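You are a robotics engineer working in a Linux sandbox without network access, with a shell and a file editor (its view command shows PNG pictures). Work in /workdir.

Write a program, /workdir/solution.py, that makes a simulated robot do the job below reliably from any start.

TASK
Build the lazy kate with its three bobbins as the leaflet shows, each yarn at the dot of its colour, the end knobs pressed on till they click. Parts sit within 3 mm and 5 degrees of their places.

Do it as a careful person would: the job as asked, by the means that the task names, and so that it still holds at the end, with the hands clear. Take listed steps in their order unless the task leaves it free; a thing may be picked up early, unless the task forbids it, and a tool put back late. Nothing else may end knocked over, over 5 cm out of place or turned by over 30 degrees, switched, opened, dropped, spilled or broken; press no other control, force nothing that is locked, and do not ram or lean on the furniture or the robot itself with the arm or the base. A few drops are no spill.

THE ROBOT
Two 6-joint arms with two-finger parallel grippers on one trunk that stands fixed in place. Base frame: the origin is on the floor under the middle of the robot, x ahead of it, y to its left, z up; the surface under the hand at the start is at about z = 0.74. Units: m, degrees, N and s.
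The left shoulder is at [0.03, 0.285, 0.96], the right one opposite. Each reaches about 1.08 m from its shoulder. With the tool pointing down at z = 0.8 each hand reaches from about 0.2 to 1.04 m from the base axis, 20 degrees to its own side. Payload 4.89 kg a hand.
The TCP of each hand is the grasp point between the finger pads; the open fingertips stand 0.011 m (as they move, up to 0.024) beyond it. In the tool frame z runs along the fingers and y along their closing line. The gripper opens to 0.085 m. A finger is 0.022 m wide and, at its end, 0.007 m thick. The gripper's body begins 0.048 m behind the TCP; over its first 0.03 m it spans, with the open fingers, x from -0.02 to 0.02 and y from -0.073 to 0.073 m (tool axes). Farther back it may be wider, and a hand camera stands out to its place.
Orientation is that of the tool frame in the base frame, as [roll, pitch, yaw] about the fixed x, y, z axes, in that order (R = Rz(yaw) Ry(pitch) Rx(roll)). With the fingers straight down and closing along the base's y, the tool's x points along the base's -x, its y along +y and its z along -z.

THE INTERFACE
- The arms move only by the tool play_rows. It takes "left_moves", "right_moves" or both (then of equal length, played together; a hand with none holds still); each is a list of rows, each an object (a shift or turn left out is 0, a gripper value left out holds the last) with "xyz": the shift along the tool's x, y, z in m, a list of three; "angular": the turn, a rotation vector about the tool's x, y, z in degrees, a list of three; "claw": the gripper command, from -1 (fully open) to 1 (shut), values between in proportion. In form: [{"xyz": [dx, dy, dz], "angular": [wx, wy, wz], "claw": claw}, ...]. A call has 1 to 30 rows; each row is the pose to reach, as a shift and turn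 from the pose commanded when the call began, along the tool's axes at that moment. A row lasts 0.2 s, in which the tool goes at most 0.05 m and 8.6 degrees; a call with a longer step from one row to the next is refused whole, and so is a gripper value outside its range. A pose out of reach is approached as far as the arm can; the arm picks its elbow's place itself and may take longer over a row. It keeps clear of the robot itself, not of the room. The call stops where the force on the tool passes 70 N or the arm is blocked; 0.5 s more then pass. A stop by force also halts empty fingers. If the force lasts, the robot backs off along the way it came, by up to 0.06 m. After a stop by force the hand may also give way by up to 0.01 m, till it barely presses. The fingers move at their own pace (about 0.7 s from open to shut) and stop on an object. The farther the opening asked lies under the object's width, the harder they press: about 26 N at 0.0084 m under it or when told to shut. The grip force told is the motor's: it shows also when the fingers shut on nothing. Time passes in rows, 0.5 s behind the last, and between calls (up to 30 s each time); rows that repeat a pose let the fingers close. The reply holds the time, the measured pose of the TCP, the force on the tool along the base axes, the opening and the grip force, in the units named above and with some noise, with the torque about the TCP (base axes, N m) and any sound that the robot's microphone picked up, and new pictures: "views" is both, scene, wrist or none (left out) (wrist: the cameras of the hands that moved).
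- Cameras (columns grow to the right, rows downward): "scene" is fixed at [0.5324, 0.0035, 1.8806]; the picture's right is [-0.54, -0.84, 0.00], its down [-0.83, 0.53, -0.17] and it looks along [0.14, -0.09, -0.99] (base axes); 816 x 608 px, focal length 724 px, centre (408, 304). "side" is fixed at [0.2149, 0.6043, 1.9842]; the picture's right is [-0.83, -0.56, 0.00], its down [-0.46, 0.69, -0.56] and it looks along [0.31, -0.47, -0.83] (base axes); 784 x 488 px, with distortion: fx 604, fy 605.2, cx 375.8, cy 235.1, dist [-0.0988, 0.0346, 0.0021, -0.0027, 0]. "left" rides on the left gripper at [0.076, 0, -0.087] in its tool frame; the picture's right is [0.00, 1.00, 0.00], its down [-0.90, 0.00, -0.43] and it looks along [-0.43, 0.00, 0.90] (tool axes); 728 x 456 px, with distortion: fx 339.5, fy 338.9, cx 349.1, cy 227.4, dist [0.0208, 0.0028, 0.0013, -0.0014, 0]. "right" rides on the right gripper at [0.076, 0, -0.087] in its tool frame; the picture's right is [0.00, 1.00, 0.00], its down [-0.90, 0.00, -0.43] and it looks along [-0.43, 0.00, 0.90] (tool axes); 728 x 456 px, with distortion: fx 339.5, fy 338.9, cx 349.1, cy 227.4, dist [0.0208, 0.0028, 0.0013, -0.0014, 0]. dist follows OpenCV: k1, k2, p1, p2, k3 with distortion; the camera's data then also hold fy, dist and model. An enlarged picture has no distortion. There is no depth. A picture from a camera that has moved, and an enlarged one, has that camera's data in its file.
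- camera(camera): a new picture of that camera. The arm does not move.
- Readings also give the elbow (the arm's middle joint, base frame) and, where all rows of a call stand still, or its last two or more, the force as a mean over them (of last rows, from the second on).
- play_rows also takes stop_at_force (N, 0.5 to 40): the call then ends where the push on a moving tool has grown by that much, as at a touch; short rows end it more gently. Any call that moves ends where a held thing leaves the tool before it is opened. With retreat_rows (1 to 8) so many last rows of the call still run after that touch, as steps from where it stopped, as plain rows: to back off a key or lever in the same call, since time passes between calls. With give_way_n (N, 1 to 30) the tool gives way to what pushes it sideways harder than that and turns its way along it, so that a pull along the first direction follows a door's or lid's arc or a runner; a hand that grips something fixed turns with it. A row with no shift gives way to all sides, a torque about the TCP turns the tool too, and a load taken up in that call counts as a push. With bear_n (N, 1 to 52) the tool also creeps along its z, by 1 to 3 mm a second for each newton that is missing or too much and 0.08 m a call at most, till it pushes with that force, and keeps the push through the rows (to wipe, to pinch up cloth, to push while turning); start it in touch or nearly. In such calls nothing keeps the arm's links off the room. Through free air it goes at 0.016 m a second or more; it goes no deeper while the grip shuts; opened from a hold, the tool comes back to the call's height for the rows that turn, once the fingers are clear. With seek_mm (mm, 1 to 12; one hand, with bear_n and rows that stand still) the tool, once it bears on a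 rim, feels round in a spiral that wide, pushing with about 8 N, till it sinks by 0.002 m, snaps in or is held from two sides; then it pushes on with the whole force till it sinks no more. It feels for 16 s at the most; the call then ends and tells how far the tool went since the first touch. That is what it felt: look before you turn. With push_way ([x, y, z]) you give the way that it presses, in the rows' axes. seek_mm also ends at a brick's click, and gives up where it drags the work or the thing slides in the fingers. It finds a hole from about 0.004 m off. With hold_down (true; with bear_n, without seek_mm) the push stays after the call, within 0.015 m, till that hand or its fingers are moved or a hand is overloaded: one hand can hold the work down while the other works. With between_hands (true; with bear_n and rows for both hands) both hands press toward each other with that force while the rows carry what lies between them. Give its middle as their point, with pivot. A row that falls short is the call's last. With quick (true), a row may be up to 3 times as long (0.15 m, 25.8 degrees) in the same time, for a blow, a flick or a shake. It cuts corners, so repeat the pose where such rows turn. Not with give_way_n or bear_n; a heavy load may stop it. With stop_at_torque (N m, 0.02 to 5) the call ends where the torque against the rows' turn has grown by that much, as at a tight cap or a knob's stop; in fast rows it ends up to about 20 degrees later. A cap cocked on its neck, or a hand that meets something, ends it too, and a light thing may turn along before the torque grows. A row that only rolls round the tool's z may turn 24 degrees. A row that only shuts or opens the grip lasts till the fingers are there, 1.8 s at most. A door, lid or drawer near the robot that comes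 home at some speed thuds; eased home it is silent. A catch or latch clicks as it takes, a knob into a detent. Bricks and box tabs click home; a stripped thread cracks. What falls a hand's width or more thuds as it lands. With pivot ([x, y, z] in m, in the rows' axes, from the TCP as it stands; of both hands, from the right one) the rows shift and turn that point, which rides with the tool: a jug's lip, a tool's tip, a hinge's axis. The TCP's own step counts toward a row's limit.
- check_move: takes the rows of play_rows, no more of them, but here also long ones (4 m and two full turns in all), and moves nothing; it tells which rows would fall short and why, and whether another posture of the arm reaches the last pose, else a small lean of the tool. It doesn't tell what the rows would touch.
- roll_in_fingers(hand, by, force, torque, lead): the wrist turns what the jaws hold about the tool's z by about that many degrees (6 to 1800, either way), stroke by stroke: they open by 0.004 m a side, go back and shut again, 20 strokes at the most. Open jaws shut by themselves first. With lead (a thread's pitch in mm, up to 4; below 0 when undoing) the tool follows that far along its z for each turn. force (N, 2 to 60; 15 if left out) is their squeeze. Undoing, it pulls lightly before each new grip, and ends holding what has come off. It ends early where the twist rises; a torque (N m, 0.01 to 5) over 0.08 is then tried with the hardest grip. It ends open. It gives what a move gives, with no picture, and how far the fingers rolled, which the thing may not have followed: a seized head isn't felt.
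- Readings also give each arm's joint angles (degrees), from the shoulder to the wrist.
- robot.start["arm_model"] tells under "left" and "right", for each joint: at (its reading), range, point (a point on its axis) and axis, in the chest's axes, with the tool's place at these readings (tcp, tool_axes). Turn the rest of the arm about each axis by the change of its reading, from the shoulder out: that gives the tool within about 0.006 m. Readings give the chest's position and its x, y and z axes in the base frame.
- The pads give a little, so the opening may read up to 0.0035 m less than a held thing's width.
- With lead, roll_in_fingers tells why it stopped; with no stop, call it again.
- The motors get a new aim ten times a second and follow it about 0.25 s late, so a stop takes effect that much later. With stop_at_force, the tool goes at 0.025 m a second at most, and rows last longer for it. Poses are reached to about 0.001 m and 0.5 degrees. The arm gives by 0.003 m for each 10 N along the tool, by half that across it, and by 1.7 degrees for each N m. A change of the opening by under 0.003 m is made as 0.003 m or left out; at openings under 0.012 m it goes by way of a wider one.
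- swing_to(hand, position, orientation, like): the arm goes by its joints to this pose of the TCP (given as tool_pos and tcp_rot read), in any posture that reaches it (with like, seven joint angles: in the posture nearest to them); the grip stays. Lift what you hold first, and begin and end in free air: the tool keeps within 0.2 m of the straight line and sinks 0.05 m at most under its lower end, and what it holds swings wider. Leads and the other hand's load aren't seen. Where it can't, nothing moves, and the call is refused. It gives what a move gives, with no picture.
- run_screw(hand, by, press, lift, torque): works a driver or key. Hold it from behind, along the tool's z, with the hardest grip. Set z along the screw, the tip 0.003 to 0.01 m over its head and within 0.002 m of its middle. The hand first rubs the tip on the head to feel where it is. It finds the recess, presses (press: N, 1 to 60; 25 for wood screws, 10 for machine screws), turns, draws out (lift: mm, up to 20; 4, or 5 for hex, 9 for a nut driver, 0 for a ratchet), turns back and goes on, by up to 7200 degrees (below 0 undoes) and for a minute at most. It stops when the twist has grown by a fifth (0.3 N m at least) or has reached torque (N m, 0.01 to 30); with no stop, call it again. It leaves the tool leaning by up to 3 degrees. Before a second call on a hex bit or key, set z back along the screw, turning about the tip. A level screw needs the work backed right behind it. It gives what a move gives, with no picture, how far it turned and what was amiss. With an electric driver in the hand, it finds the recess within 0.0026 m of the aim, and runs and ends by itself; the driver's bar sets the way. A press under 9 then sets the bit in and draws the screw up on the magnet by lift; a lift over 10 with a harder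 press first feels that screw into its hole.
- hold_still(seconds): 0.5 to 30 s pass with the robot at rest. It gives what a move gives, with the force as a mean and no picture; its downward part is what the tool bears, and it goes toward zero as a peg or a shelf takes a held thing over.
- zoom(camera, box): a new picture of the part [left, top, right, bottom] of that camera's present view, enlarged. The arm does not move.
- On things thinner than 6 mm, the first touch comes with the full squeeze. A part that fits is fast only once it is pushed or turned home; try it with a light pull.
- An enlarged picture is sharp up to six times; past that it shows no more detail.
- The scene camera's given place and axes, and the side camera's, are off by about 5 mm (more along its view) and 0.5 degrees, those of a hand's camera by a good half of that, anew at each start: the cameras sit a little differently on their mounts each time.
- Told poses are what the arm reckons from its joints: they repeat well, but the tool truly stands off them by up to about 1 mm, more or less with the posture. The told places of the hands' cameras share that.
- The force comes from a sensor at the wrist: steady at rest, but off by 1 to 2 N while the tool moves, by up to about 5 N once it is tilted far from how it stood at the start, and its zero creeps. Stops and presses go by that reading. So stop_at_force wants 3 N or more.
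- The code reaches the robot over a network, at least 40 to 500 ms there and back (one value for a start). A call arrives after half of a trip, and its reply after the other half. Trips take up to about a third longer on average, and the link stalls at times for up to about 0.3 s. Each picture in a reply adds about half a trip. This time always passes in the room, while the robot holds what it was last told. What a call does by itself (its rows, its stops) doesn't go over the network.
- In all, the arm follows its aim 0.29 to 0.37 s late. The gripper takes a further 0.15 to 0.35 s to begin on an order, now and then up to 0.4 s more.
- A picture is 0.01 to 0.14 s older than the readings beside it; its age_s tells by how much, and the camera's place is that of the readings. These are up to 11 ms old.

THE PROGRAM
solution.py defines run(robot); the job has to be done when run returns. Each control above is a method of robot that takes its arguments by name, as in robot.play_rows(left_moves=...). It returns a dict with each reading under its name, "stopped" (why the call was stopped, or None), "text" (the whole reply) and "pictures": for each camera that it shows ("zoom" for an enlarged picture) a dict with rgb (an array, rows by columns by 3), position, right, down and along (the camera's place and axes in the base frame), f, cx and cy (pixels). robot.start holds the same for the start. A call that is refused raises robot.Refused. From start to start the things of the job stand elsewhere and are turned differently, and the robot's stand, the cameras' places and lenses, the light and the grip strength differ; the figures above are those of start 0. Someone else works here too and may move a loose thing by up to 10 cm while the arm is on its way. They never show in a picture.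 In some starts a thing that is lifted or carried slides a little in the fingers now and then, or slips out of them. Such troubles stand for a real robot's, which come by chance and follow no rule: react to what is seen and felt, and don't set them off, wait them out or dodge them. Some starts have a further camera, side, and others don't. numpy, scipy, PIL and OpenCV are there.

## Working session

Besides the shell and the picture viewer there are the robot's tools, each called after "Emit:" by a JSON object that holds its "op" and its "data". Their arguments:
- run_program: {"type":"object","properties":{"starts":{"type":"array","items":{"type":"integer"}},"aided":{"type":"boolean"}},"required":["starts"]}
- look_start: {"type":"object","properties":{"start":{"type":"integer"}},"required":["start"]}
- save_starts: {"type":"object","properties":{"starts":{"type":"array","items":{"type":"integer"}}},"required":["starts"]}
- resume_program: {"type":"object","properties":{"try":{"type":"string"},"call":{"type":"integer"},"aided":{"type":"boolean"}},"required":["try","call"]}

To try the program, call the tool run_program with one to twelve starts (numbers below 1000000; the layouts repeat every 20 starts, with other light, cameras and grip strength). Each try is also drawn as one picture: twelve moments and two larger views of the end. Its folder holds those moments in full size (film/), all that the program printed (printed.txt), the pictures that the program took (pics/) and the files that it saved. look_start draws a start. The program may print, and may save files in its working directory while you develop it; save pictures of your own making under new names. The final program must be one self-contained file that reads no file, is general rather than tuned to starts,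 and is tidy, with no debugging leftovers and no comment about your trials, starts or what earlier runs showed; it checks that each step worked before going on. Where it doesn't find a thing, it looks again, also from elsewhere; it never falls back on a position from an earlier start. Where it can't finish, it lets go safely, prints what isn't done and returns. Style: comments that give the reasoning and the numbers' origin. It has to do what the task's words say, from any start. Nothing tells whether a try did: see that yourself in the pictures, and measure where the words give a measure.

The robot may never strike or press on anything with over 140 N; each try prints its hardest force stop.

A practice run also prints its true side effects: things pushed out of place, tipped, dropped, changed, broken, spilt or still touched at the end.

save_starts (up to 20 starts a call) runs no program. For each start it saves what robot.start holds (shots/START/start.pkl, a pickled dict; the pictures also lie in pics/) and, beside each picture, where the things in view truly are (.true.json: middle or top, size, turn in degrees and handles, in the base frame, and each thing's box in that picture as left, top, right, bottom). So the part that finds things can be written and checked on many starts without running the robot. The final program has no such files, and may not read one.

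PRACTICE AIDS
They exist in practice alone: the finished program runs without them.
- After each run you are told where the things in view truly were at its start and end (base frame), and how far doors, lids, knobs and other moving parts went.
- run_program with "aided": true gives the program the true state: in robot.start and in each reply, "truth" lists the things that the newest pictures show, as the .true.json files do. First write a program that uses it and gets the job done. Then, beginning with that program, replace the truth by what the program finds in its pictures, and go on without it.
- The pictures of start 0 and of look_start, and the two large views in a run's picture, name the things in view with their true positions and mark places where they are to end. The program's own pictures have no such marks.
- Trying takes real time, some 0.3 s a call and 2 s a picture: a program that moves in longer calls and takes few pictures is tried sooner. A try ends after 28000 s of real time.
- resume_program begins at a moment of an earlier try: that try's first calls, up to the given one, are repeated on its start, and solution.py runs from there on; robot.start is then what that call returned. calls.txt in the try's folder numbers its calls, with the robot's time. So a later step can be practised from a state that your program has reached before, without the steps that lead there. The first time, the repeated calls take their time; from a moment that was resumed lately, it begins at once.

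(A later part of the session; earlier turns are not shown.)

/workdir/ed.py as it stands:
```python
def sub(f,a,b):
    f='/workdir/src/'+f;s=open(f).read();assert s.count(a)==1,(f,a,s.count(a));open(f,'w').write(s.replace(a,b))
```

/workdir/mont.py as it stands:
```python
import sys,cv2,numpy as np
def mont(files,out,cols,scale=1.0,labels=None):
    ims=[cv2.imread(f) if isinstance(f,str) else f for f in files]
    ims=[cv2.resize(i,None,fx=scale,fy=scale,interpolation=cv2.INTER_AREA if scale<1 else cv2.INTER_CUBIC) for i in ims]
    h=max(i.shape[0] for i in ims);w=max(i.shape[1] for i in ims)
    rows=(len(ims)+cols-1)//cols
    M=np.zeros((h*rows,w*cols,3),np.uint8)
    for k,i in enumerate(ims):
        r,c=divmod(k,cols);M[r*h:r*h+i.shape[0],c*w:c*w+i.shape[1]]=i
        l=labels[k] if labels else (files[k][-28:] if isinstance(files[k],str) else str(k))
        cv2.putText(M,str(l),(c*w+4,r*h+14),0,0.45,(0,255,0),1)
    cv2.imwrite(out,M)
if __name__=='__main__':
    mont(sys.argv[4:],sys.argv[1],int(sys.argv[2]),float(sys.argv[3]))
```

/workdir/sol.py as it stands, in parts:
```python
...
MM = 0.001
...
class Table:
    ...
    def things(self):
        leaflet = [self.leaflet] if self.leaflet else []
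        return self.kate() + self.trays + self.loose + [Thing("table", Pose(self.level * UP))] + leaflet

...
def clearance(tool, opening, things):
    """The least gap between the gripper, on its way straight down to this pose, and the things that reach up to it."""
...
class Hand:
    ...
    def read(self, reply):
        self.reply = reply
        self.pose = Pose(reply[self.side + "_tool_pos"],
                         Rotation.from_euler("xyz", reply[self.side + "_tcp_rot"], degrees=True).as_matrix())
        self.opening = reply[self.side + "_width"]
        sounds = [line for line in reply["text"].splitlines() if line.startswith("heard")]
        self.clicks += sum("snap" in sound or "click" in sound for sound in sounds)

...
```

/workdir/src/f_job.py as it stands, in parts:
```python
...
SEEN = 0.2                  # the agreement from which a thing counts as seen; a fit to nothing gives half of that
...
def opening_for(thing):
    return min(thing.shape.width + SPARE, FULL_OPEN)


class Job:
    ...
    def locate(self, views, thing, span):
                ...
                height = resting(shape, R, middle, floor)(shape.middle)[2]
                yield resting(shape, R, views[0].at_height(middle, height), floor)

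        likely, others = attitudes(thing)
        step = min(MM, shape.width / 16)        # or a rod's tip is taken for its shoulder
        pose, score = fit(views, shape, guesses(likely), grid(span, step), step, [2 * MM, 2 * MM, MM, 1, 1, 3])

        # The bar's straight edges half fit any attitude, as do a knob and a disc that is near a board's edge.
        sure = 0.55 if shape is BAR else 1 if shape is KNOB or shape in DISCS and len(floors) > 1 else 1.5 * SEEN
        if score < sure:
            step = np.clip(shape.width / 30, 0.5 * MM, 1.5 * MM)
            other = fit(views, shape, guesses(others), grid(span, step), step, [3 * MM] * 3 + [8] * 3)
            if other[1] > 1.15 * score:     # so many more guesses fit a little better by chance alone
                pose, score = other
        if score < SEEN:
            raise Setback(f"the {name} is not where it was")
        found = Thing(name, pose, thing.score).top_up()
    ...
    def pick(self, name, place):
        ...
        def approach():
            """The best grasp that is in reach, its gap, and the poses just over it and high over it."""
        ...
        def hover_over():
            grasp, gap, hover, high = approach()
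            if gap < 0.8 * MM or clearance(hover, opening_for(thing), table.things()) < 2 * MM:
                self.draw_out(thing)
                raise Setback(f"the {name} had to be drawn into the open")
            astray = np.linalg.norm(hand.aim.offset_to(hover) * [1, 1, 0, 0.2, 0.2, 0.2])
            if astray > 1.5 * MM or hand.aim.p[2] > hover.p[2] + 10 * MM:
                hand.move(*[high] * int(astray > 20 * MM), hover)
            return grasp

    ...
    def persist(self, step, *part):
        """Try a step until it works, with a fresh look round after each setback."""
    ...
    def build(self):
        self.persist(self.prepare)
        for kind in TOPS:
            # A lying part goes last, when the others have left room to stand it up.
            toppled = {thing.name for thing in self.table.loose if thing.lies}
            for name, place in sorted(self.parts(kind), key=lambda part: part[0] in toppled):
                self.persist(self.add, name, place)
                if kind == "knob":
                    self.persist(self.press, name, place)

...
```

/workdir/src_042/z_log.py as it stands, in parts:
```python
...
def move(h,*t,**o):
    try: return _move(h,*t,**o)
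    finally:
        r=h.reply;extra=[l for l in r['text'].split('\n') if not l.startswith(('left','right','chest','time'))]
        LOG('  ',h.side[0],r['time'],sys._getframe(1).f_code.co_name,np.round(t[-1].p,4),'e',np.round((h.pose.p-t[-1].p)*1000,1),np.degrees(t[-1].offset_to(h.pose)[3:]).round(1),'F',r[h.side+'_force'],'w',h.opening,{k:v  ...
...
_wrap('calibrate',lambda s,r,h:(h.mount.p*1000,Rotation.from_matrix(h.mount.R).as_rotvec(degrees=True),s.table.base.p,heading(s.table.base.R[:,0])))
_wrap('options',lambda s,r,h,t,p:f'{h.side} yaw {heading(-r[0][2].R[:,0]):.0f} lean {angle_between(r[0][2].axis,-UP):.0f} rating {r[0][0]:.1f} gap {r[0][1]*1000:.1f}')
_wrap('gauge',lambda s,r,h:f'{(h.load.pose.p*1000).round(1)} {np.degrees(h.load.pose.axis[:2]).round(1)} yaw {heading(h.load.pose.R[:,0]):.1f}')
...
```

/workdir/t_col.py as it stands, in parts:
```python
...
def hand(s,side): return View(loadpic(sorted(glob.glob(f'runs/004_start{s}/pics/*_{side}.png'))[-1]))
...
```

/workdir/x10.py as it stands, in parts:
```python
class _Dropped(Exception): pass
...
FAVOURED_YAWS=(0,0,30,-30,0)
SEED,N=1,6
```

```bash
cd /workdir; grep -n "calibrate" runs/044_start299/log.txt | cut -c1-130 | head -14;  sed -n '/== add/,$p' runs/044_start299/log.txt | grep -v "options\|look pick" | cut -c1-170 | head -64
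```

```text
3:    look calibrate call 3
4:    fit calibrate 0.39 [ 0.6619 -0.081   0.7709] d [ 9.5  4.8 -1.1] lean [ 0. -0.] n10 0.3s
6:    look calibrate call 5
7:    fit calibrate 0.27 [ 0.6586 -0.0822  0.7706] d [-3.3 -1.2 -0.3] lean [-0.1  0. ] n1 0.0s
9:    look calibrate call 7
10:    fit calibrate 0.18 [ 0.6612 -0.0817  0.7696] d [-0.7 -0.6 -1.3] lean [ 0. -0.] n1 0.0s
11:!! calibrate the base is not where it was
15:    look calibrate call 11
16:    fit calibrate 0.37 [ 0.6618 -0.0813  0.7709] d [ 9.4  4.6 -1.1] lean [ 0.1 -0. ] n10 0.4s
18:    look calibrate call 13
19:    fit calibrate 0.25 [ 0.6587 -0.0821  0.7704] d [-3.  -0.8 -0.5] lean [-0.  0.] n1 0.0s
21:    look calibrate call 15
22:    fit calibrate 0.19 [ 0.6613 -0.0816  0.7696] d [-0.4 -0.3 -1.3] lean [0.  0.1] n1 0.0s
23:!! calibrate the base is not where it was
== add ['bar', 1]
   l 754.1 fly [0.6328 0.3202 0.9539] e [ 0.  -0.3 -1.4] [ 0.2  0.1 -0.2] F [-1.1, 1.0, -0.7] w 0.0239 {'opening': np.float64(0.024)} 
   l 756.3 pick [0.6406 0.2506 0.9539] e [ 0.2 -0.1 -0.7] [-0.   0.1 -0.1] F [-0.8, 1.2, -0.9] w 0.0239  
    fit locate 0.43 [0.6529 0.3163 0.7809] d [ 1.6  0.1 -0.3] lean [  6.4 -56.9] n68 3.1s
    fit locate 0.43 [0.653  0.3164 0.7807] d [ 1.6  0.1 -0.4] lean [  6.4 -56.9] n420 21.1s
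    locate tipped bar [0.6522 0.3224 0.7809] axis [-0.  0.  1.]
   l 783.9 hover_over [0.6343 0.3204 0.8295] e [ 0.3  0.7 -0.1] [-0.   0.1 -0.1] F [-0.7, 1.4, -1.0] w 0.0239  
    fit locate 0.44 [0.6532 0.3164 0.7809] d [ 0.5 -0.1 -0.3] lean [  6.4 -56.9] n68 1.3s
    fit locate 0.44 [0.6532 0.3163 0.7809] d [ 0.4 -0.1 -0.3] lean [  6.4 -56.9] n420 7.9s
    locate tipped bar [0.6525 0.3224 0.7808] axis [-0. -0.  1.]
   l 796.2 grip [0.6347 0.3204 0.8078] e [-0.1 -0.6 -0. ] [-0.   0.1 -0.1] F [-1.0, 1.0, -0.9] w 0.0239 {'stop_at_force': 8} 
   l 798.0 grip [0.6346 0.3202 0.8078] e [-0.  -0.3  0.2] [-0.   0.1  0.4] F [-1.1, 1.0, -0.9] w 0.0121 {'opening': 0} 
    pick [-18.1   0.   14.1] [ 0.1 -0. ]
== put_down [1]
   l 803.7 fly [0.6619 0.1444 0.8196] e [0.1 0.6 0.3] [-0.3 -0.   0.1] F [-1.3, 0.3, -1.6] w 0.0121 {'opening': None} 
   l 806.5 put_down [0.6619 0.1444 0.7966] e [0.4 0.1 7.6] [-0.2 -0.   0.1] F [-1.4, 0.0, -1.9] w 0.0121 {'stop_at_force': 4} ["stopped in row 9 (left hand): the force on
   l 809.6 release [0.6624 0.1308 0.9539] e [-0.6 -0.1  0.1] [ 0.  -0.1  0. ] F [-1.8, 0.0, -1.7] w 0.0239 {'opening': np.float64(0.024)} 
   l 812.6 fly [0.662  0.148  0.9539] e [-0.3 -0.9  0.7] [ 0.1 -0.2 -0.1] F [-0.9, 0.8, -1.1] w 0.038 {'opening': np.float64(0.038000000000000006)} 
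   l 814.8 pick [0.6619 0.078  0.9539] e [-0.6 -0.5 -0.4] [ 0.2 -0.2 -0.1] F [-1.0, 1.2, -0.7] w 0.038  
    fit locate 0.65 [0.6801 0.1499 0.7797] d [ 2.7  8.1 -1.5] lean [-0.  -0.2] n34 1.2s
    locate bar [0.6801 0.1499 0.7737] axis [-0. -0.  1.]
   l 819.8 hover_over [0.6621 0.1497 0.8142] e [-0.5  0.6 -0.9] [-0.   0.1  0.1] F [-0.8, 1.0, -0.9] w 0.038  
    fit locate 0.64 [0.6801 0.1498 0.7796] d [ 2.6  6.2 -1.6] lean [ 0.2 -0.2] n34 0.4s
    locate bar [0.6801 0.1498 0.7736] axis [ 0. -0.  1.]
   l 823.4 grip [0.6621 0.1496 0.7931] e [-0.5  0.4  0.5] [-0.   0.1  0.1] F [-1.1, 0.9, -0.7] w 0.038 {'stop_at_force': 8} 
   l 825.4 grip [0.6619 0.1498 0.7933] e [-0.3  0.2  0.3] [-0.   0.1  0.1] F [-1.3, 0.7, -1.0] w 0.0259 {'opening': 0} 
    pick [-18.5  -0.   14. ] [ 0.1 -0. ]
   l 829.1 fly [ 0.6752 -0.0288  1.0092] e [-0.6 -0.7 -0.8] [ 0.1  0.1 -0.3] F [-0.9, 1.5, -1.4] w 0.0259 {'opening': None} 
    look gauge call 85
    fit fitted 0.43 [ 0.6892 -0.0421  0.9897] d [ 0.2 -1.  -4.7] lean [ 0.5 -0.6] n1 0.1s
    fit fitted 0.37 [ 0.6885 -0.0428  0.9957] d [-0.5 -1.6  1.3] lean [ 0.4 -0.5] n1 0.0s
    gauge [-18.9  -0.7  18.3] [-4.3 -0.2] yaw 179.3
   l 833.7 fly [0.6477 0.3164 0.8968] e [ 0.  -0.2  0.5] [ 0.  -0.1  0.1] F [-1.3, 0.2, -1.6] w 0.0259 {'opening': None} 
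   l 836.4 insert [0.6477 0.3163 0.957 ] e [-0.3  0.1 -0.2] [ 0.  -0.1  0.1] F [-1.3, 0.1, -1.7] w 0.0851 {'opening': 0.085} 
!! DROP [  7. 106. -28.   7.  -3.]
!! add Traceback (most recent call last):
  File "solution.py", line 1867, in g
    try: r=f(self,*a)
           ~^^^^^^^^^
  File "solution.py", line 1771, in add
    self.insert(hand, place)
    ~~~~~~~~~~~^^^^^^^^^^^^^
  File "solution.py", line 1949, in insert
    LOG('!! DROP',np.round([off,h,roll,pitch,yw]));raise _Dropped()
                                                   ^^^^^^^^^^^^^^^^
<run_path>._Dropped

   l 839.6 fly [0.33 0.55 1.12] e [ 0.3 -0.1  0.9] [ 0.  -0.1  0. ] F [-0.6, 1.0, -0.8] w 0.0851 {'opening': None} 
    look_round base [ 0.656 -0.083  0.756] 1.00 | rod [ 0.585 -0.018  0.827] 1.00 | rod [ 0.66  -0.078  0.827] 1.00 | rod [ 0.734 -0.137  0.827] 1.00 | washer [ 0.585 -0.
== add ['bar', 1]
   l 846.3 fly [0.6456 0.3729 0.9539] e [-0.3  0.3 -0.8] [-0.   0.3 -0.2] F [-0.9, 1.3, -0.8] w 0.0236 {'opening': np.float64(0.024)} 
   l 848.6 pick [0.6483 0.303  0.9539] e [-0.  -0.4  0.1] [ 0.1  0.3 -0.2] F [-0.9, 1.1, -0.5] w 0.0236  
    fit locate 0.64 [0.6622 0.3784 0.7517] d [-1.6 10.8 -1.4] lean [ 0.1 -0.1] n34 1.3s
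    locate bar [0.6622 0.3784 0.7457] axis [-0.  0.  1.]
   l 853.4 hover_over [0.6443 0.3772 0.7862] e [ 0.5  0.1 -0.1] [ 0.1 -0.3  0. ] F [-0.9, 0.9, -1.0] w 0.0236  
    fit locate 0.60 [0.6623 0.3783 0.7516] d [ 2.1  6.3 -1.6] lean [ 0.3 -0.1] n34 0.7s
    locate bar [0.6623 0.3783 0.7456] axis [ 0. -0.  1.]
   l 857.3 grip [0.6443 0.3771 0.7651] e [ 1.1  0.1 10.2] [ 0.1 -0.3 -0. ] F [-0.5, 1.0, -0.7] w 0.0239 {'stop_at_force': 8} ["stopped in row 5 (left hand): the force on 
!! pick the fingers met something on their way to the bar
!! add the fingers met something on their way to the bar
   l 861.8 fly [0.33 0.55 1.12] e [ 0.3 -0.7  0.8] [-0.   0.1  0.1] F [-0.6, 1.2, -0.9] w 0.0236 {'opening': None} 
    look_round base [ 0.656 -0.083  0.756] 1.00 | rod [ 0.585 -0.018  0.827] 1.00 | rod [ 0.66  -0.078  0.827] 1.00 | rod [ 0.734 -0.137  0.827] 1.00 | washer [ 0.585 -0.
== add ['bar', 1]
   l 868.3 fly [0.6454 0.3747 0.9539] e [-0.3  0.5 -0.5] [-0.1  0.2  0.2] F [-1.0, 1.4, -0.9] w 0.0236 {'opening': np.float64(0.024)} 
```

```bash
cd /workdir && python - <<'E'
from ed import sub
J='f_job.py'
sub(J,'''            if astray > 1.5 * MM or hand.aim.p[2] > hover.p[2] + 10 * MM:
                hand.move(*[high] * int(astray > 20 * MM), hover)
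''','''            if astray > 1.5 * MM or hand.aim.p[2] > hover.p[2] + 10 * MM or abs(hand.opening - opening) > 4 * MM:
                hand.move(*[high] * int(astray > 20 * MM), hover, opening=opening)
''')
sub(J,'''            grasp, gap, hover, high = approach()
            if gap < 0.8 * MM or clearance(hover, opening_for(thing), table.things()) < 2 * MM:
''','''            (grasp, gap, hover, high), opening = approach(), opening_for(thing)
            if gap < 0.8 * MM or clearance(hover, opening, table.things()) < 2 * MM:
''')
sub(J,'sure = 0.55 if','sure = 0.5 if')
s=open('x10.py').read()
s=s.replace("    self.persist(self.prepare)\n","    global SEEN\n    SEEN=0.15;self.persist(self.prepare);SEEN=0.2\n").replace('SEED,N=1,6','SEED,N=2,9').replace("raise _Dropped()\n    Job","raise _Dropped('x')\n    Job")
open('x10.py','w').write(s)
E
python build.py src/z_log.py x10.py
```

```text
(no output)
```

Emit:
{"op": "resume_program", "data": {"try": "042_start299", "call": 296}}

```text
start 299: the program ran to its end; ended at 1145 s after 217 calls; force stops 0; side effects: none; picture: runs/045_start299/film.png
truly, at the start (base frame, m): lazy kate base middle [0.657, -0.083, 0.756], turned -39.0 degrees; steel rod middle [0.601, 0.147, 0.822], turned -88.0 degrees; brake washer middle [0.614, 0.199, 0.772], turned -88.0 degrees; grooved whorl middle [0.573, -0.278, 0.759], turned -90.0 degrees; wound core middle [0.747, -0.365, 0.787], turned -90.0 degrees; bobbin flange middle [0.676, -0.285, 0.757], turned -163.0 degrees; steel rod middle [0.656, 0.149, 0.822], turned -88.0 degrees; brake washer middle [0.684, 0.202, 0.772], turned -88.0 degrees; grooved whorl middle [0.573, -0.365, 0.759], turned -90.0 degrees; wound core middle [0.781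, -0.484, 0.787], turned 138.0 degrees; bobbin flange middle [0.66, -0.365, 0.757], turned -90.0 degrees; steel rod middle [0.711, 0.152, 0.822], turned -88.0 degrees; brake washer middle [0.754, 0.204, 0.772], turned -88.0 degrees; grooved whorl middle [0.523, -0.466, 0.757], turned 144.0 degrees; wound core middle [0.747, -0.278, 0.787], turned -90.0 degrees; bobbin flange middle [0.66, -0.452, 0.757], turned -90.0 degrees
truly, at the end (base frame, m): lazy kate base middle [0.657, -0.083, 0.756], turned -39.0 degrees; steel rod middle [0.661, -0.077, 0.827], turned -87.0 degrees; grooved whorl middle [0.661, -0.078, 0.789], turned -90.0 degrees; wound core middle [0.587, -0.017, 0.831], turned -90.0 degrees; bobbin flange middle [0.586, -0.017, 0.871], turned 177.0 degrees; steel rod middle [0.734, -0.138, 0.827], turned -88.0 degrees; grooved whorl middle [0.587, -0.018, 0.789], turned -90.0 degrees; wound core middle [0.661, -0.077, 0.831], turned 138.0 degrees; bobbin flange middle [0.661, -0.077, 0.871], turned -75.0 degrees; steel rod middle [0.587, -0.018, 0.827], turned -88.0 degrees; grooved whorl middle [0.734, -0.138, 0.789], turned 115.0 degrees; wound core middle [0.734, -0.138, 0.831], turned -90.0 degrees; bobbin flange middle [0.734, -0.138, 0.871], turned -90.0 degrees; top rail middle [0.667, 0.284, 0.782], turned 13.0 degrees; end knob middle [0.585, 0.243, 0.779], turned -92.0 degrees; end knob middle [0.652, 0.258, 0.779], turned -88.0 degrees
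Setback: list index out of range
Setback: list index out of range
Setback: list index out of range
Setback: list index out of range
Setback: list index out of range
Giving up: 5 attempts failed
Not done: bar at the yellow dot, knob at the red dot, knob at the yellow dot, knob at the blue dot, click at the red dot, click at the yellow dot, click at the blue dot
```

```bash
cd /workdir; cat > sb.sh <<'E'
sed -n '/== add/,$p' runs/$1/log.txt | grep "fit locate\|  locate \|DROP \[\|^!! pick\|^!! draw\|== put\|== draw\|  gauge \[\|Error\| grip .*opening': 0" | cut -c1-125 | sed 's/ e \[.*F / F /'
E
bash sb.sh 045_start299 | sed -n '1,75p'; grep -A12 "!! pick Trace" runs/045_start299/log.txt | head -14; f=$(ls runs/045_start299/pics/*_scene.png | tail -1); g=$(ls runs/045_start299/pics/*_zoom.png | tail -3); python mont.py m.png 2 0.7 $f $g
```

```text
    fit locate 0.41 [0.6535 0.3165 0.7807] d [3.5 0.  0. ] lean [  6.7 -56.9] n68 2.9s
    fit locate 0.40 [0.6535 0.3165 0.7806] d [ 3.5  0.  -0.1] lean [  6.6 -56.9] n420 18.4s
    locate tipped bar [0.6528 0.3225 0.7807] axis [0. 0. 1.]
    fit locate 0.40 [0.6535 0.3163 0.7809] d [ 0.  -0.2  0.2] lean [  6.7 -56.9] n68 1.4s
    fit locate 0.40 [0.6535 0.3162 0.7813] d [ 0.  -0.3  0.6] lean [  6.7 -56.9] n420 7.5s
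    locate tipped bar [0.6529 0.3222 0.7809] axis [-0.  0.  1.]
   l 720.7 grip [0.635  0.3203 0.8079] F [-1.0, 1.2, -0.9] w 0.0121 {'opening': 0} 
== put_down [1]
    fit locate 0.63 [ 0.7255 -0.0136  0.7514] d [ 3.8 -0.2 -1.2] lean [-0.1  0.2] n34 1.4s
    locate bar [ 0.7255 -0.0136  0.7454] axis [-0.  0.  1.]
    fit locate 0.40 [ 0.7254 -0.0137  0.7515] d [ 6.6  1.8 -1.2] lean [ 0.1 -0. ] n34 0.5s
    fit locate 0.40 [ 0.7255 -0.0137  0.7513] d [ 6.7  1.8 -1.4] lean [0.1 0. ] n210 2.3s
    locate bar [ 0.7254 -0.0137  0.7455] axis [ 0. -0.  1.]
   l 755.2 grip [0.6797 0.031  0.765 ] F [-1.1, 1.1, -0.5] w 0.0259 {'opening': 0} 
    gauge [-64.1  -0.8  14.3] [-0.1 -0.2] yaw 179.7
!! DROP [-0. 54. 25. -7.  1.]
    fit locate 0.66 [0.663  0.3144 0.7795] d [ 4.   8.8 -1.2] lean [ 0.2 -0.2] n68 2.7s
    locate bar [0.663  0.3144 0.7735] axis [ 0. -0.  1.]
    fit locate 0.63 [0.663  0.3142 0.7795] d [ 2.5  6.1 -1.2] lean [ 0.3 -0.2] n68 1.5s
    locate bar [0.663  0.3142 0.7735] axis [ 0. -0.  1.]
   l 791.7 grip [0.6451 0.3135 0.793 ] F [-0.8, 1.3, -0.9] w 0.0259 {'opening': 0} 
    gauge [-18.1  -1.3  13.6] [-0.8 -0.2] yaw 179.6
!! DROP [ 14.  45. -36.  -4.   2.]
    fit locate 0.62 [0.6555 0.4032 0.7512] d [ 3.4 10.1 -1.5] lean [ 0.1 -0.1] n34 1.4s
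    locate bar [0.6555 0.4032 0.7452] axis [ 0. -0.  1.]
    fit locate 0.52 [0.6554 0.4029 0.7514] d [ 1.9  6.2 -1.2] lean [ 0.2 -0.1] n34 0.3s
    locate bar [0.6554 0.4029 0.7454] axis [ 0. -0.  1.]
   l 826.7 grip [0.6376 0.4012 0.7652] F [-0.8, 0.9, -0.7] w 0.0259 {'opening': 0} 
    gauge [-18.4  -0.8  13.8] [-0.6 -0.2] yaw 179.5
!! DROP [ 9. 42. -5.  3. -1.]
    fit locate 0.62 [0.6623 0.3301 0.7794] d [ 5.7  6.  -1.3] lean [-0.  -0.2] n68 2.9s
    locate bar [0.6623 0.3301 0.7734] axis [-0. -0.  1.]
    fit locate 0.59 [0.6624 0.3299 0.7792] d [ 2.4  6.1 -1.5] lean [ 0.2 -0.3] n68 1.2s
    locate bar [0.6624 0.3299 0.7732] axis [ 0. -0.  1.]
   l 864.9 grip [0.6445 0.3288 0.7929] F [-0.8, 1.3, -0.8] w 0.0259 {'opening': 0} 
    gauge [-18.1  -1.3  12.5] [-0.8 -0.2] yaw 179.6
!! DROP [ 11. 107.  15.  -2.  -4.]
    fit locate 0.60 [0.6659 0.3747 0.7515] d [ 4.1  8.4 -1.1] lean [ 0.1 -0.2] n34 1.5s
    locate bar [0.6659 0.3747 0.7455] axis [-0.  0.  1.]
    fit locate 0.55 [0.6659 0.3744 0.7515] d [ 2.3  6.  -1.1] lean [ 0.2 -0.1] n34 0.5s
    locate bar [0.6659 0.3744 0.7455] axis [ 0. -0.  1.]
   l 899.1 grip [0.648  0.3737 0.7651] F [-0.9, 0.7, -0.8] w 0.0259 {'opening': 0} 
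    gauge [-18.3  -1.4  14.3] [-0.8 -0.2] yaw 179.5
!! DROP [ 2. 71. 31.  4. -3.]
    fit locate 0.64 [0.6609 0.3201 0.7791] d [18.3 -3.1 -1.6] lean [-0.1 -0.1] n68 2.4s
    locate bar [0.6609 0.3201 0.7731] axis [-0. -0.  1.]
    fit locate 0.54 [0.661  0.3199 0.779 ] d [ 2.7  5.9 -1.7] lean [ 0.  -0.2] n68 1.3s
    locate bar [0.661  0.3199 0.773 ] axis [ 0. -0.  1.]
   l 936.1 grip [0.6429 0.3189 0.7926] F [-0.9, 1.0, -0.6] w 0.0259 {'opening': 0} 
    gauge [-18.8  -0.9  13.5] [-0.5 -0.2] yaw 179.5
!! DROP [20. 68. 16. -6. -6.]
    fit locate 0.62 [0.6651 0.3693 0.7514] d [ 2.8  8.7 -1.3] lean [ 0.1 -0.1] n34 1.3s
    locate bar [0.6651 0.3693 0.7454] axis [ 0. -0.  1.]
    fit locate 0.56 [0.6657 0.3693 0.751 ] d [ 3.2  6.2 -1.7] lean [ 0.4 -0.2] n34 0.5s
    locate bar [0.6657 0.3693 0.745 ] axis [ 0. -0.  1.]
   l 970.6 grip [0.6248 0.3704 0.7644] F [-0.9, 1.1, -1.4] w 0.0259 {'opening': 0} 
    gauge [-40.9  -1.2  13.6] [-0.4 -0.2] yaw 179.7
!! DROP [ -2. 101.  14.   6.   2.]
    fit locate 0.26 [0.6672 0.2704 0.7806] d [ 2.8 -8.7 -0.1] lean [ 12.5 -55.9] n34 1.3s
    fit locate 0.43 [0.6673 0.2787 0.7767] d [ 2.8 -0.5 -3.9] lean [ 11.6 -47. ] n210 8.4s
    locate tipped bar [0.666  0.2836 0.7799] axis [ 0.13 -0.52  0.85]
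!! pick Traceback (most recent call last):
IndexError: list index out of range
IndexError: list index out of range
    fit locate 0.35 [0.6683 0.2701 0.7806] d [ -0.2 -10.1  -0.1] lean [ 13.7 -55.6] n34 1.2s
    fit locate 0.45 [0.6672 0.2787 0.7759] d [-1.3 -1.6 -4.8] lean [ 11.7 -47.1] n210 7.7s
    locate tipped bar [0.6659 0.2836 0.7791] axis [ 0.13 -0.52  0.85]
!! pick Traceback (most recent call last):
IndexError: list index out of range
IndexError: list index out of range
    fit locate 0.26 [0.6534 0.2671 0.7804] d [-12.7 -12.3  -0.3] lean [ 12.7 -55.9] n34 1.0s
    fit locate 0.45 [0.6671 0.2785 0.7765] d [ 1.  -0.8 -4.2] lean [ 11.7 -47.1] n210 7.0s
    locate tipped bar [0.6659 0.2835 0.7797] axis [ 0.13 -0.52  0.85]
!! pick Traceback (most recent call last):
IndexError: list index out of range
!! pick Traceback (most recent call last):
  File "solution.py", line 1867, in g
    try: r=f(self,*a)
           ~^^^^^^^^^
  File "solution.py", line 1463, in pick
    hover_over()
    ~~~~~~~~~~^^
  File "solution.py", line 1438, in hover_over
    (grasp, gap, hover, high), opening = approach(), opening_for(thing)
                                         ~~~~~~~~^^
  File "solution.py", line 1430, in approach
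    reachable = (option for option in self.options(hand, thing, place) if hand.reaches(option[2]))
                                      ~~~~~~~~~~~~^^^^^^^^^^^^^^^^^^^^
--
```

View /workdir/m.png

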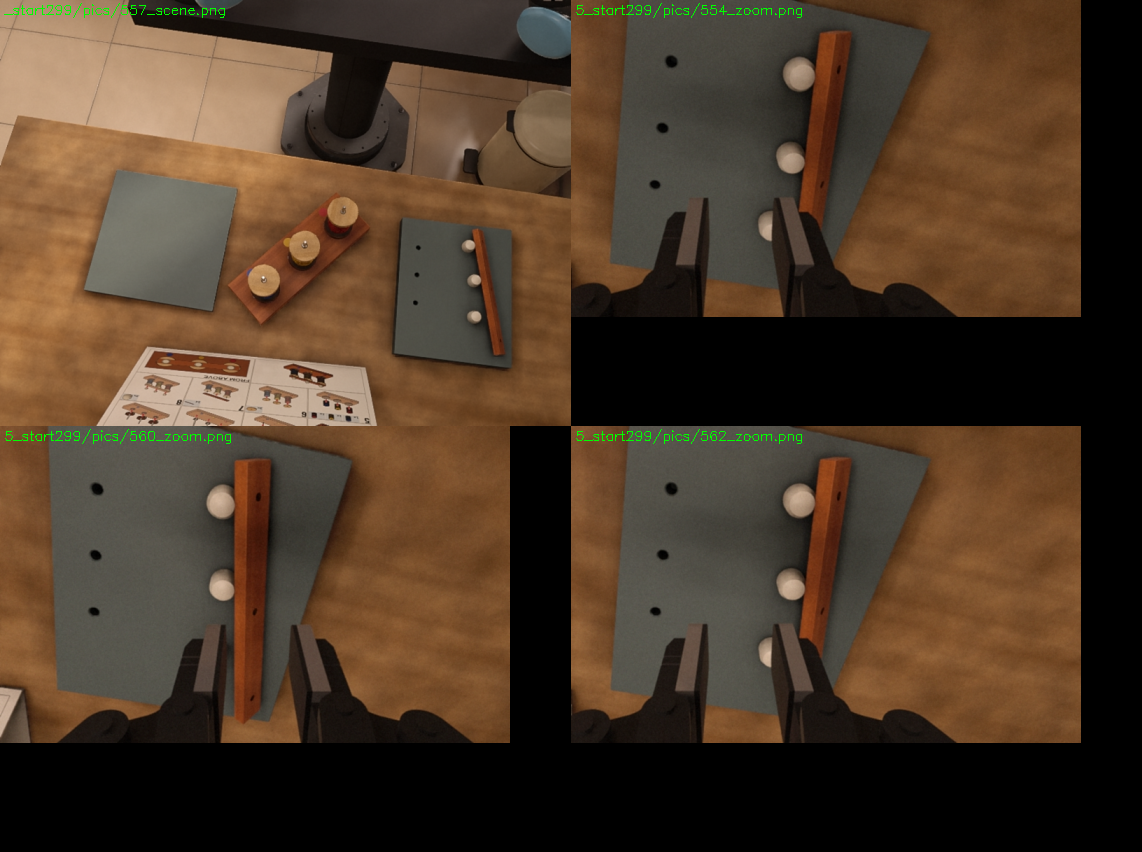

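```bash
cd /workdir && sed -i "s/_wrap('options',lambda s,r,h,t,p:f/_wrap('options',lambda s,r,h,t,p:r and f/" src/z_log.py && sed -i 's/SEED,N=2,9/SEED,N=3,7/' x10.py && python build.py src/z_log.py x10.py && tail -12 runs/045_start299/calls.txt
```

```text
502 1109.9 s play_rows
503 1110.3 s zoom
504 1112.2 s play_rows
505 1112.7 s zoom
506 1122.9 s play_rows
507 1123.4 s camera
508 1125.8 s check_move
509 1129.3 s play_rows
510 1129.7 s zoom
511 1131.7 s play_rows
512 1132.1 s zoom
513 1144.4 s play_rows
```

Emit:
{"op": "resume_program", "data": {"try": "045_start299", "call": 513}}

```text
start 299: the program ran to its end; ended at 1154 s after 9 calls; force stops 0; side effects: none; picture: runs/046_start299/film.png
truly, at the start (base frame, m): lazy kate base middle [0.657, -0.083, 0.756], turned -39.0 degrees; steel rod middle [0.601, 0.147, 0.822], turned -88.0 degrees; brake washer middle [0.614, 0.199, 0.772], turned -88.0 degrees; grooved whorl middle [0.573, -0.278, 0.759], turned -90.0 degrees; wound core middle [0.747, -0.365, 0.787], turned -90.0 degrees; bobbin flange middle [0.676, -0.285, 0.757], turned -163.0 degrees; steel rod middle [0.656, 0.149, 0.822], turned -88.0 degrees; brake washer middle [0.684, 0.202, 0.772], turned -88.0 degrees; grooved whorl middle [0.573, -0.365, 0.759], turned -90.0 degrees; wound core middle [0.781, -0.484, 0.787], turned 138.0 degrees; bobbin flange middle [0.66, -0.365, 0.757], turned -90.0 degrees; steel rod middle [0.711, 0.152, 0.822], turned -88.0 degrees; brake washer middle [0.754, 0.204, 0.772], turned -88.0 degrees; grooved whorl middle [0.523, -0.466, 0.757], turned 144.0 degrees; wound core middle [0.747, -0.278, 0.787], turned -90.0 degrees; bobbin flange middle [0.66, -0.452, 0.757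], turned -90.0 degrees
truly, at the end (base frame, m): lazy kate base middle [0.657, -0.083, 0.756], turned -39.0 degrees; steel rod middle [0.661, -0.077, 0.827], turned -87.0 degrees; grooved whorl middle [0.661, -0.078, 0.789], turned -90.0 degrees; wound core middle [0.587, -0.017, 0.831], turned -90.0 degrees; bobbin flange middle [0.586, -0.017, 0.871], turned 177.0 degrees; steel rod middle [0.734, -0.138, 0.827], turned -88.0 degrees; grooved whorl middle [0.587, -0.018, 0.789], turned -90.0 degrees; wound core middle [0.661, -0.077, 0.831], turned 138.0 degrees; bobbin flange middle [0.661, -0.077, 0.871], turned -75.0 degrees; steel rod middle [0.587, -0.018, 0.827], turned -88.0 degrees; grooved whorl middle [0.734, -0.138, 0.789], turned 115.0 degrees; wound core middle [0.734, -0.138, 0.831], turned -90.0 degrees; bobbin flange middle [0.734, -0.138, 0.871], turned -90.0 degrees; top rail middle [0.642, 0.322, 0.781], turned 7.0 degrees; end knob middle [0.582, 0.257, 0.779], turned -88.0 degrees; end knob middle [0.652, 0.259, 0.779], turned -88.0 degrees
Setback: the left arm did not arrive: None
Setback: the left arm did not arrive: None
Setback: the left arm did not arrive: None
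Setback: the left arm did not arrive: None
Setback: the left arm did not arrive: None
Giving up: 5 attempts failed
Setback: the left arm did not arrive: None
Not done: the whole build
```

```bash
cd /workdir; cut -c1-330 runs/046_start299/log.txt | head -8; wc -l runs/046_start299/calls.txt; sed -n '294,302p' runs/046_start299/calls.txt | tr '\n' ';'; echo; sed -n '294,302p' runs/045_start299/calls.txt | tr '\n' ';'; tail -12 runs/046_start299/calls.txt | tr '\n' ';'
```

```text
RSS [['VmHWM:', '102484'], ['VmRSS:', '98660']]
   l 1147.2 fly [0.33 0.55 1.12] e [ -94.8 -134.2   58. ] [10.8 -6.1 18.2] F [-0.7, 1.1, -1.0] w 0.0239 {'opening': None} 
!! prepare the left arm did not arrive: None
   l 1148.4 fly [0.33 0.55 1.12] e [ -94.7 -133.5   58. ] [10.9 -6.3 18.3] F [-0.7, 1.2, -1.3] w 0.0239 {'opening': None} 
!! prepare the left arm did not arrive: None
   l 1149.6 fly [0.33 0.55 1.12] e [ -94.7 -133.5   58. ] [10.9 -6.3 18.3] F [-0.6, 1.4, -1.5] w 0.0239 {'opening': None} 
!! prepare the left arm did not arrive: None
   l 1150.9 fly [0.33 0.55 1.12] e [ -94.7 -133.5   58. ] [10.9 -6.3 18.3] F [-0.8, 1.2, -1.4] w 0.0239 {'opening': None} 
522 runs/046_start299/calls.txt
294 609.8 s play_rows;295 613.1 s play_rows;296 613.6 s camera;297 614.2 s camera;298 614.9 s camera;299 616.6 s hold_still;300 617.0 s camera;301 621.8 s play_rows;302 622.3 s zoom;
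294 609.8 s play_rows;295 613.1 s play_rows;296 613.6 s camera;297 614.2 s camera;298 614.9 s camera;299 616.6 s hold_still;300 617.0 s camera;301 621.8 s play_rows;302 622.3 s zoom;511 1129.3 s play_rows;512 1129.8 s zoom;513 1142.0 s play_rows;514 1142.5 s camera;515 1143.1 s camera;516 1144.8 s hold_still;517 1147.2 s play_rows;518 1148.4 s play_rows;519 1149.6 s play_rows;520 1150.9 s play_rows;521 1152.1 s play_rows;522 1153.4 s play_rows;
```

View /workdir/runs/046_start299/film.png

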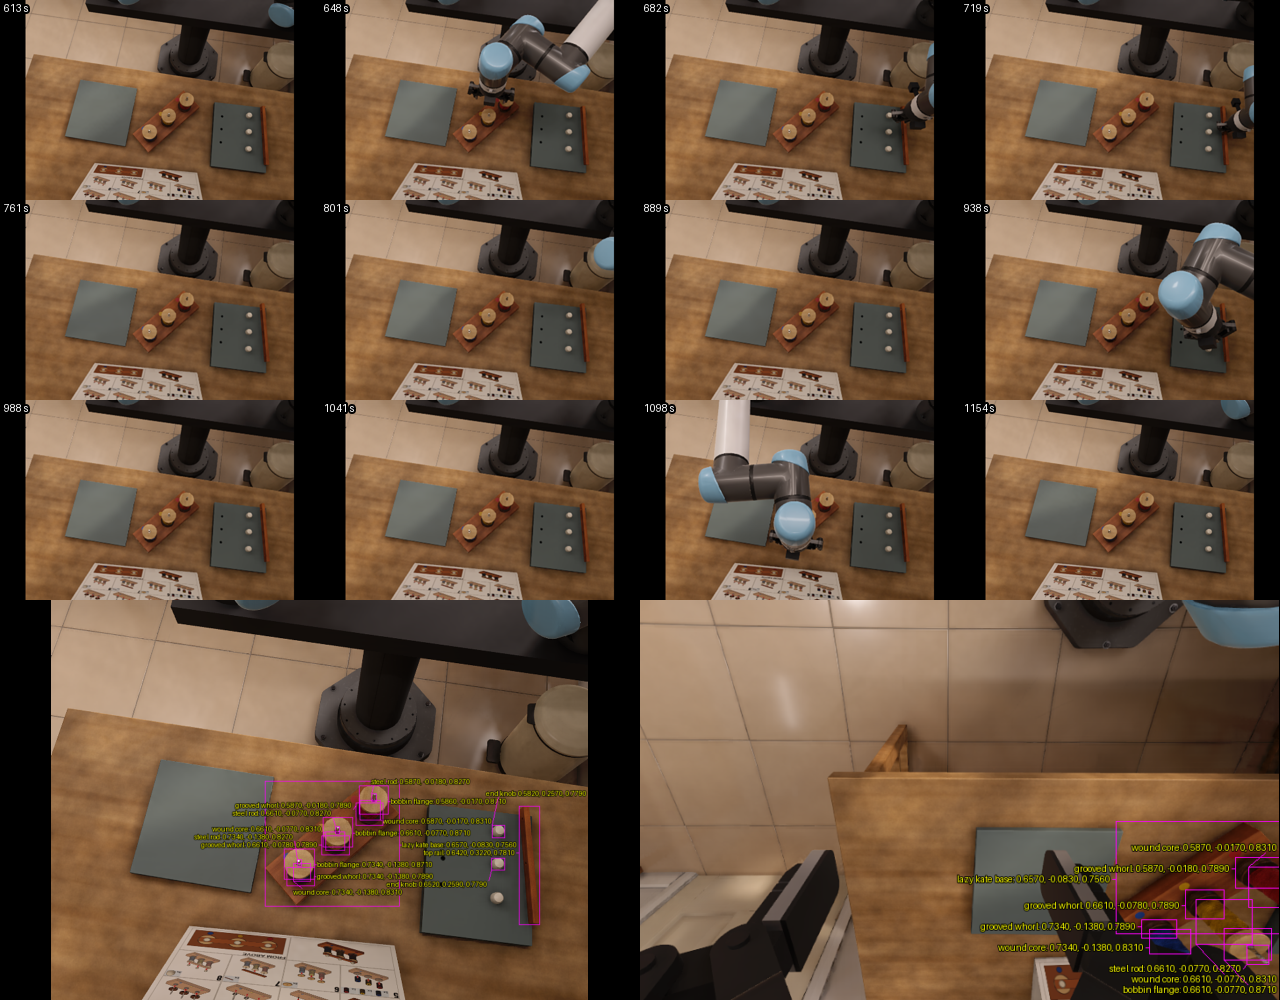

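```bash
cd /workdir && ls && wc -l src/*.py && cat build.py
```

```text
build.py
dv.py
ed.py
ends.py
falls.pkl
lib0.py
lk.py
m.png
m1.png
mont.py
pics
rodlooks.pkl
runs
sb.sh
shots
sl.sh
sol.py
sol_011.py
sol_032_dev.py
sol_032_final.py
sol_042_final.py
sol_new.py
sol_old.py
sol_pretidy.py
solution.py
src
src_010
src_011
src_023
src_030
src_032
src_041
src_042
start0
t_a.py
t_b.py
t_bg.py
t_cal.py
t_col.py
t_conv.py
t_core.py
t_dim.py
t_drops.py
t_eq.py
t_eq2.py
t_f.py
t_g.py
t_geo.py
t_held.py
t_hw.py
t_knob.py
t_lr.py
t_m.py
t_mock.py
t_mock2.py
t_mock3.py
t_prof.py
t_rod.py
t_rod2.py
t_rod3.py
t_s.py
t_sock.py
t_sq.py
t_st.py
t_sur.py
v
x1.py
x10.py
x2.py
x3.py
x4.py
x5.py
x6.py
x7.py
x8.py
x9.py
   104 src/a_head.py
   184 src/b_shapes.py
   234 src/c_view.py
   345 src/d_survey.py
   228 src/e_hand.py
   749 src/f_job.py
    81 src/z_log.py
  1925 total
import glob,sys
skip=sys.argv[1:] 
src=''.join(open(f).read() for f in sorted(glob.glob('/workdir/src/[a-y]_*.py')))
open('/workdir/sol.py','w').write(src)
if len(sys.argv)>1: open('/workdir/solution.py','w').write(src+''.join('\n\n'+open(f).read() for f in sys.argv[1:] if f!='final'))
```

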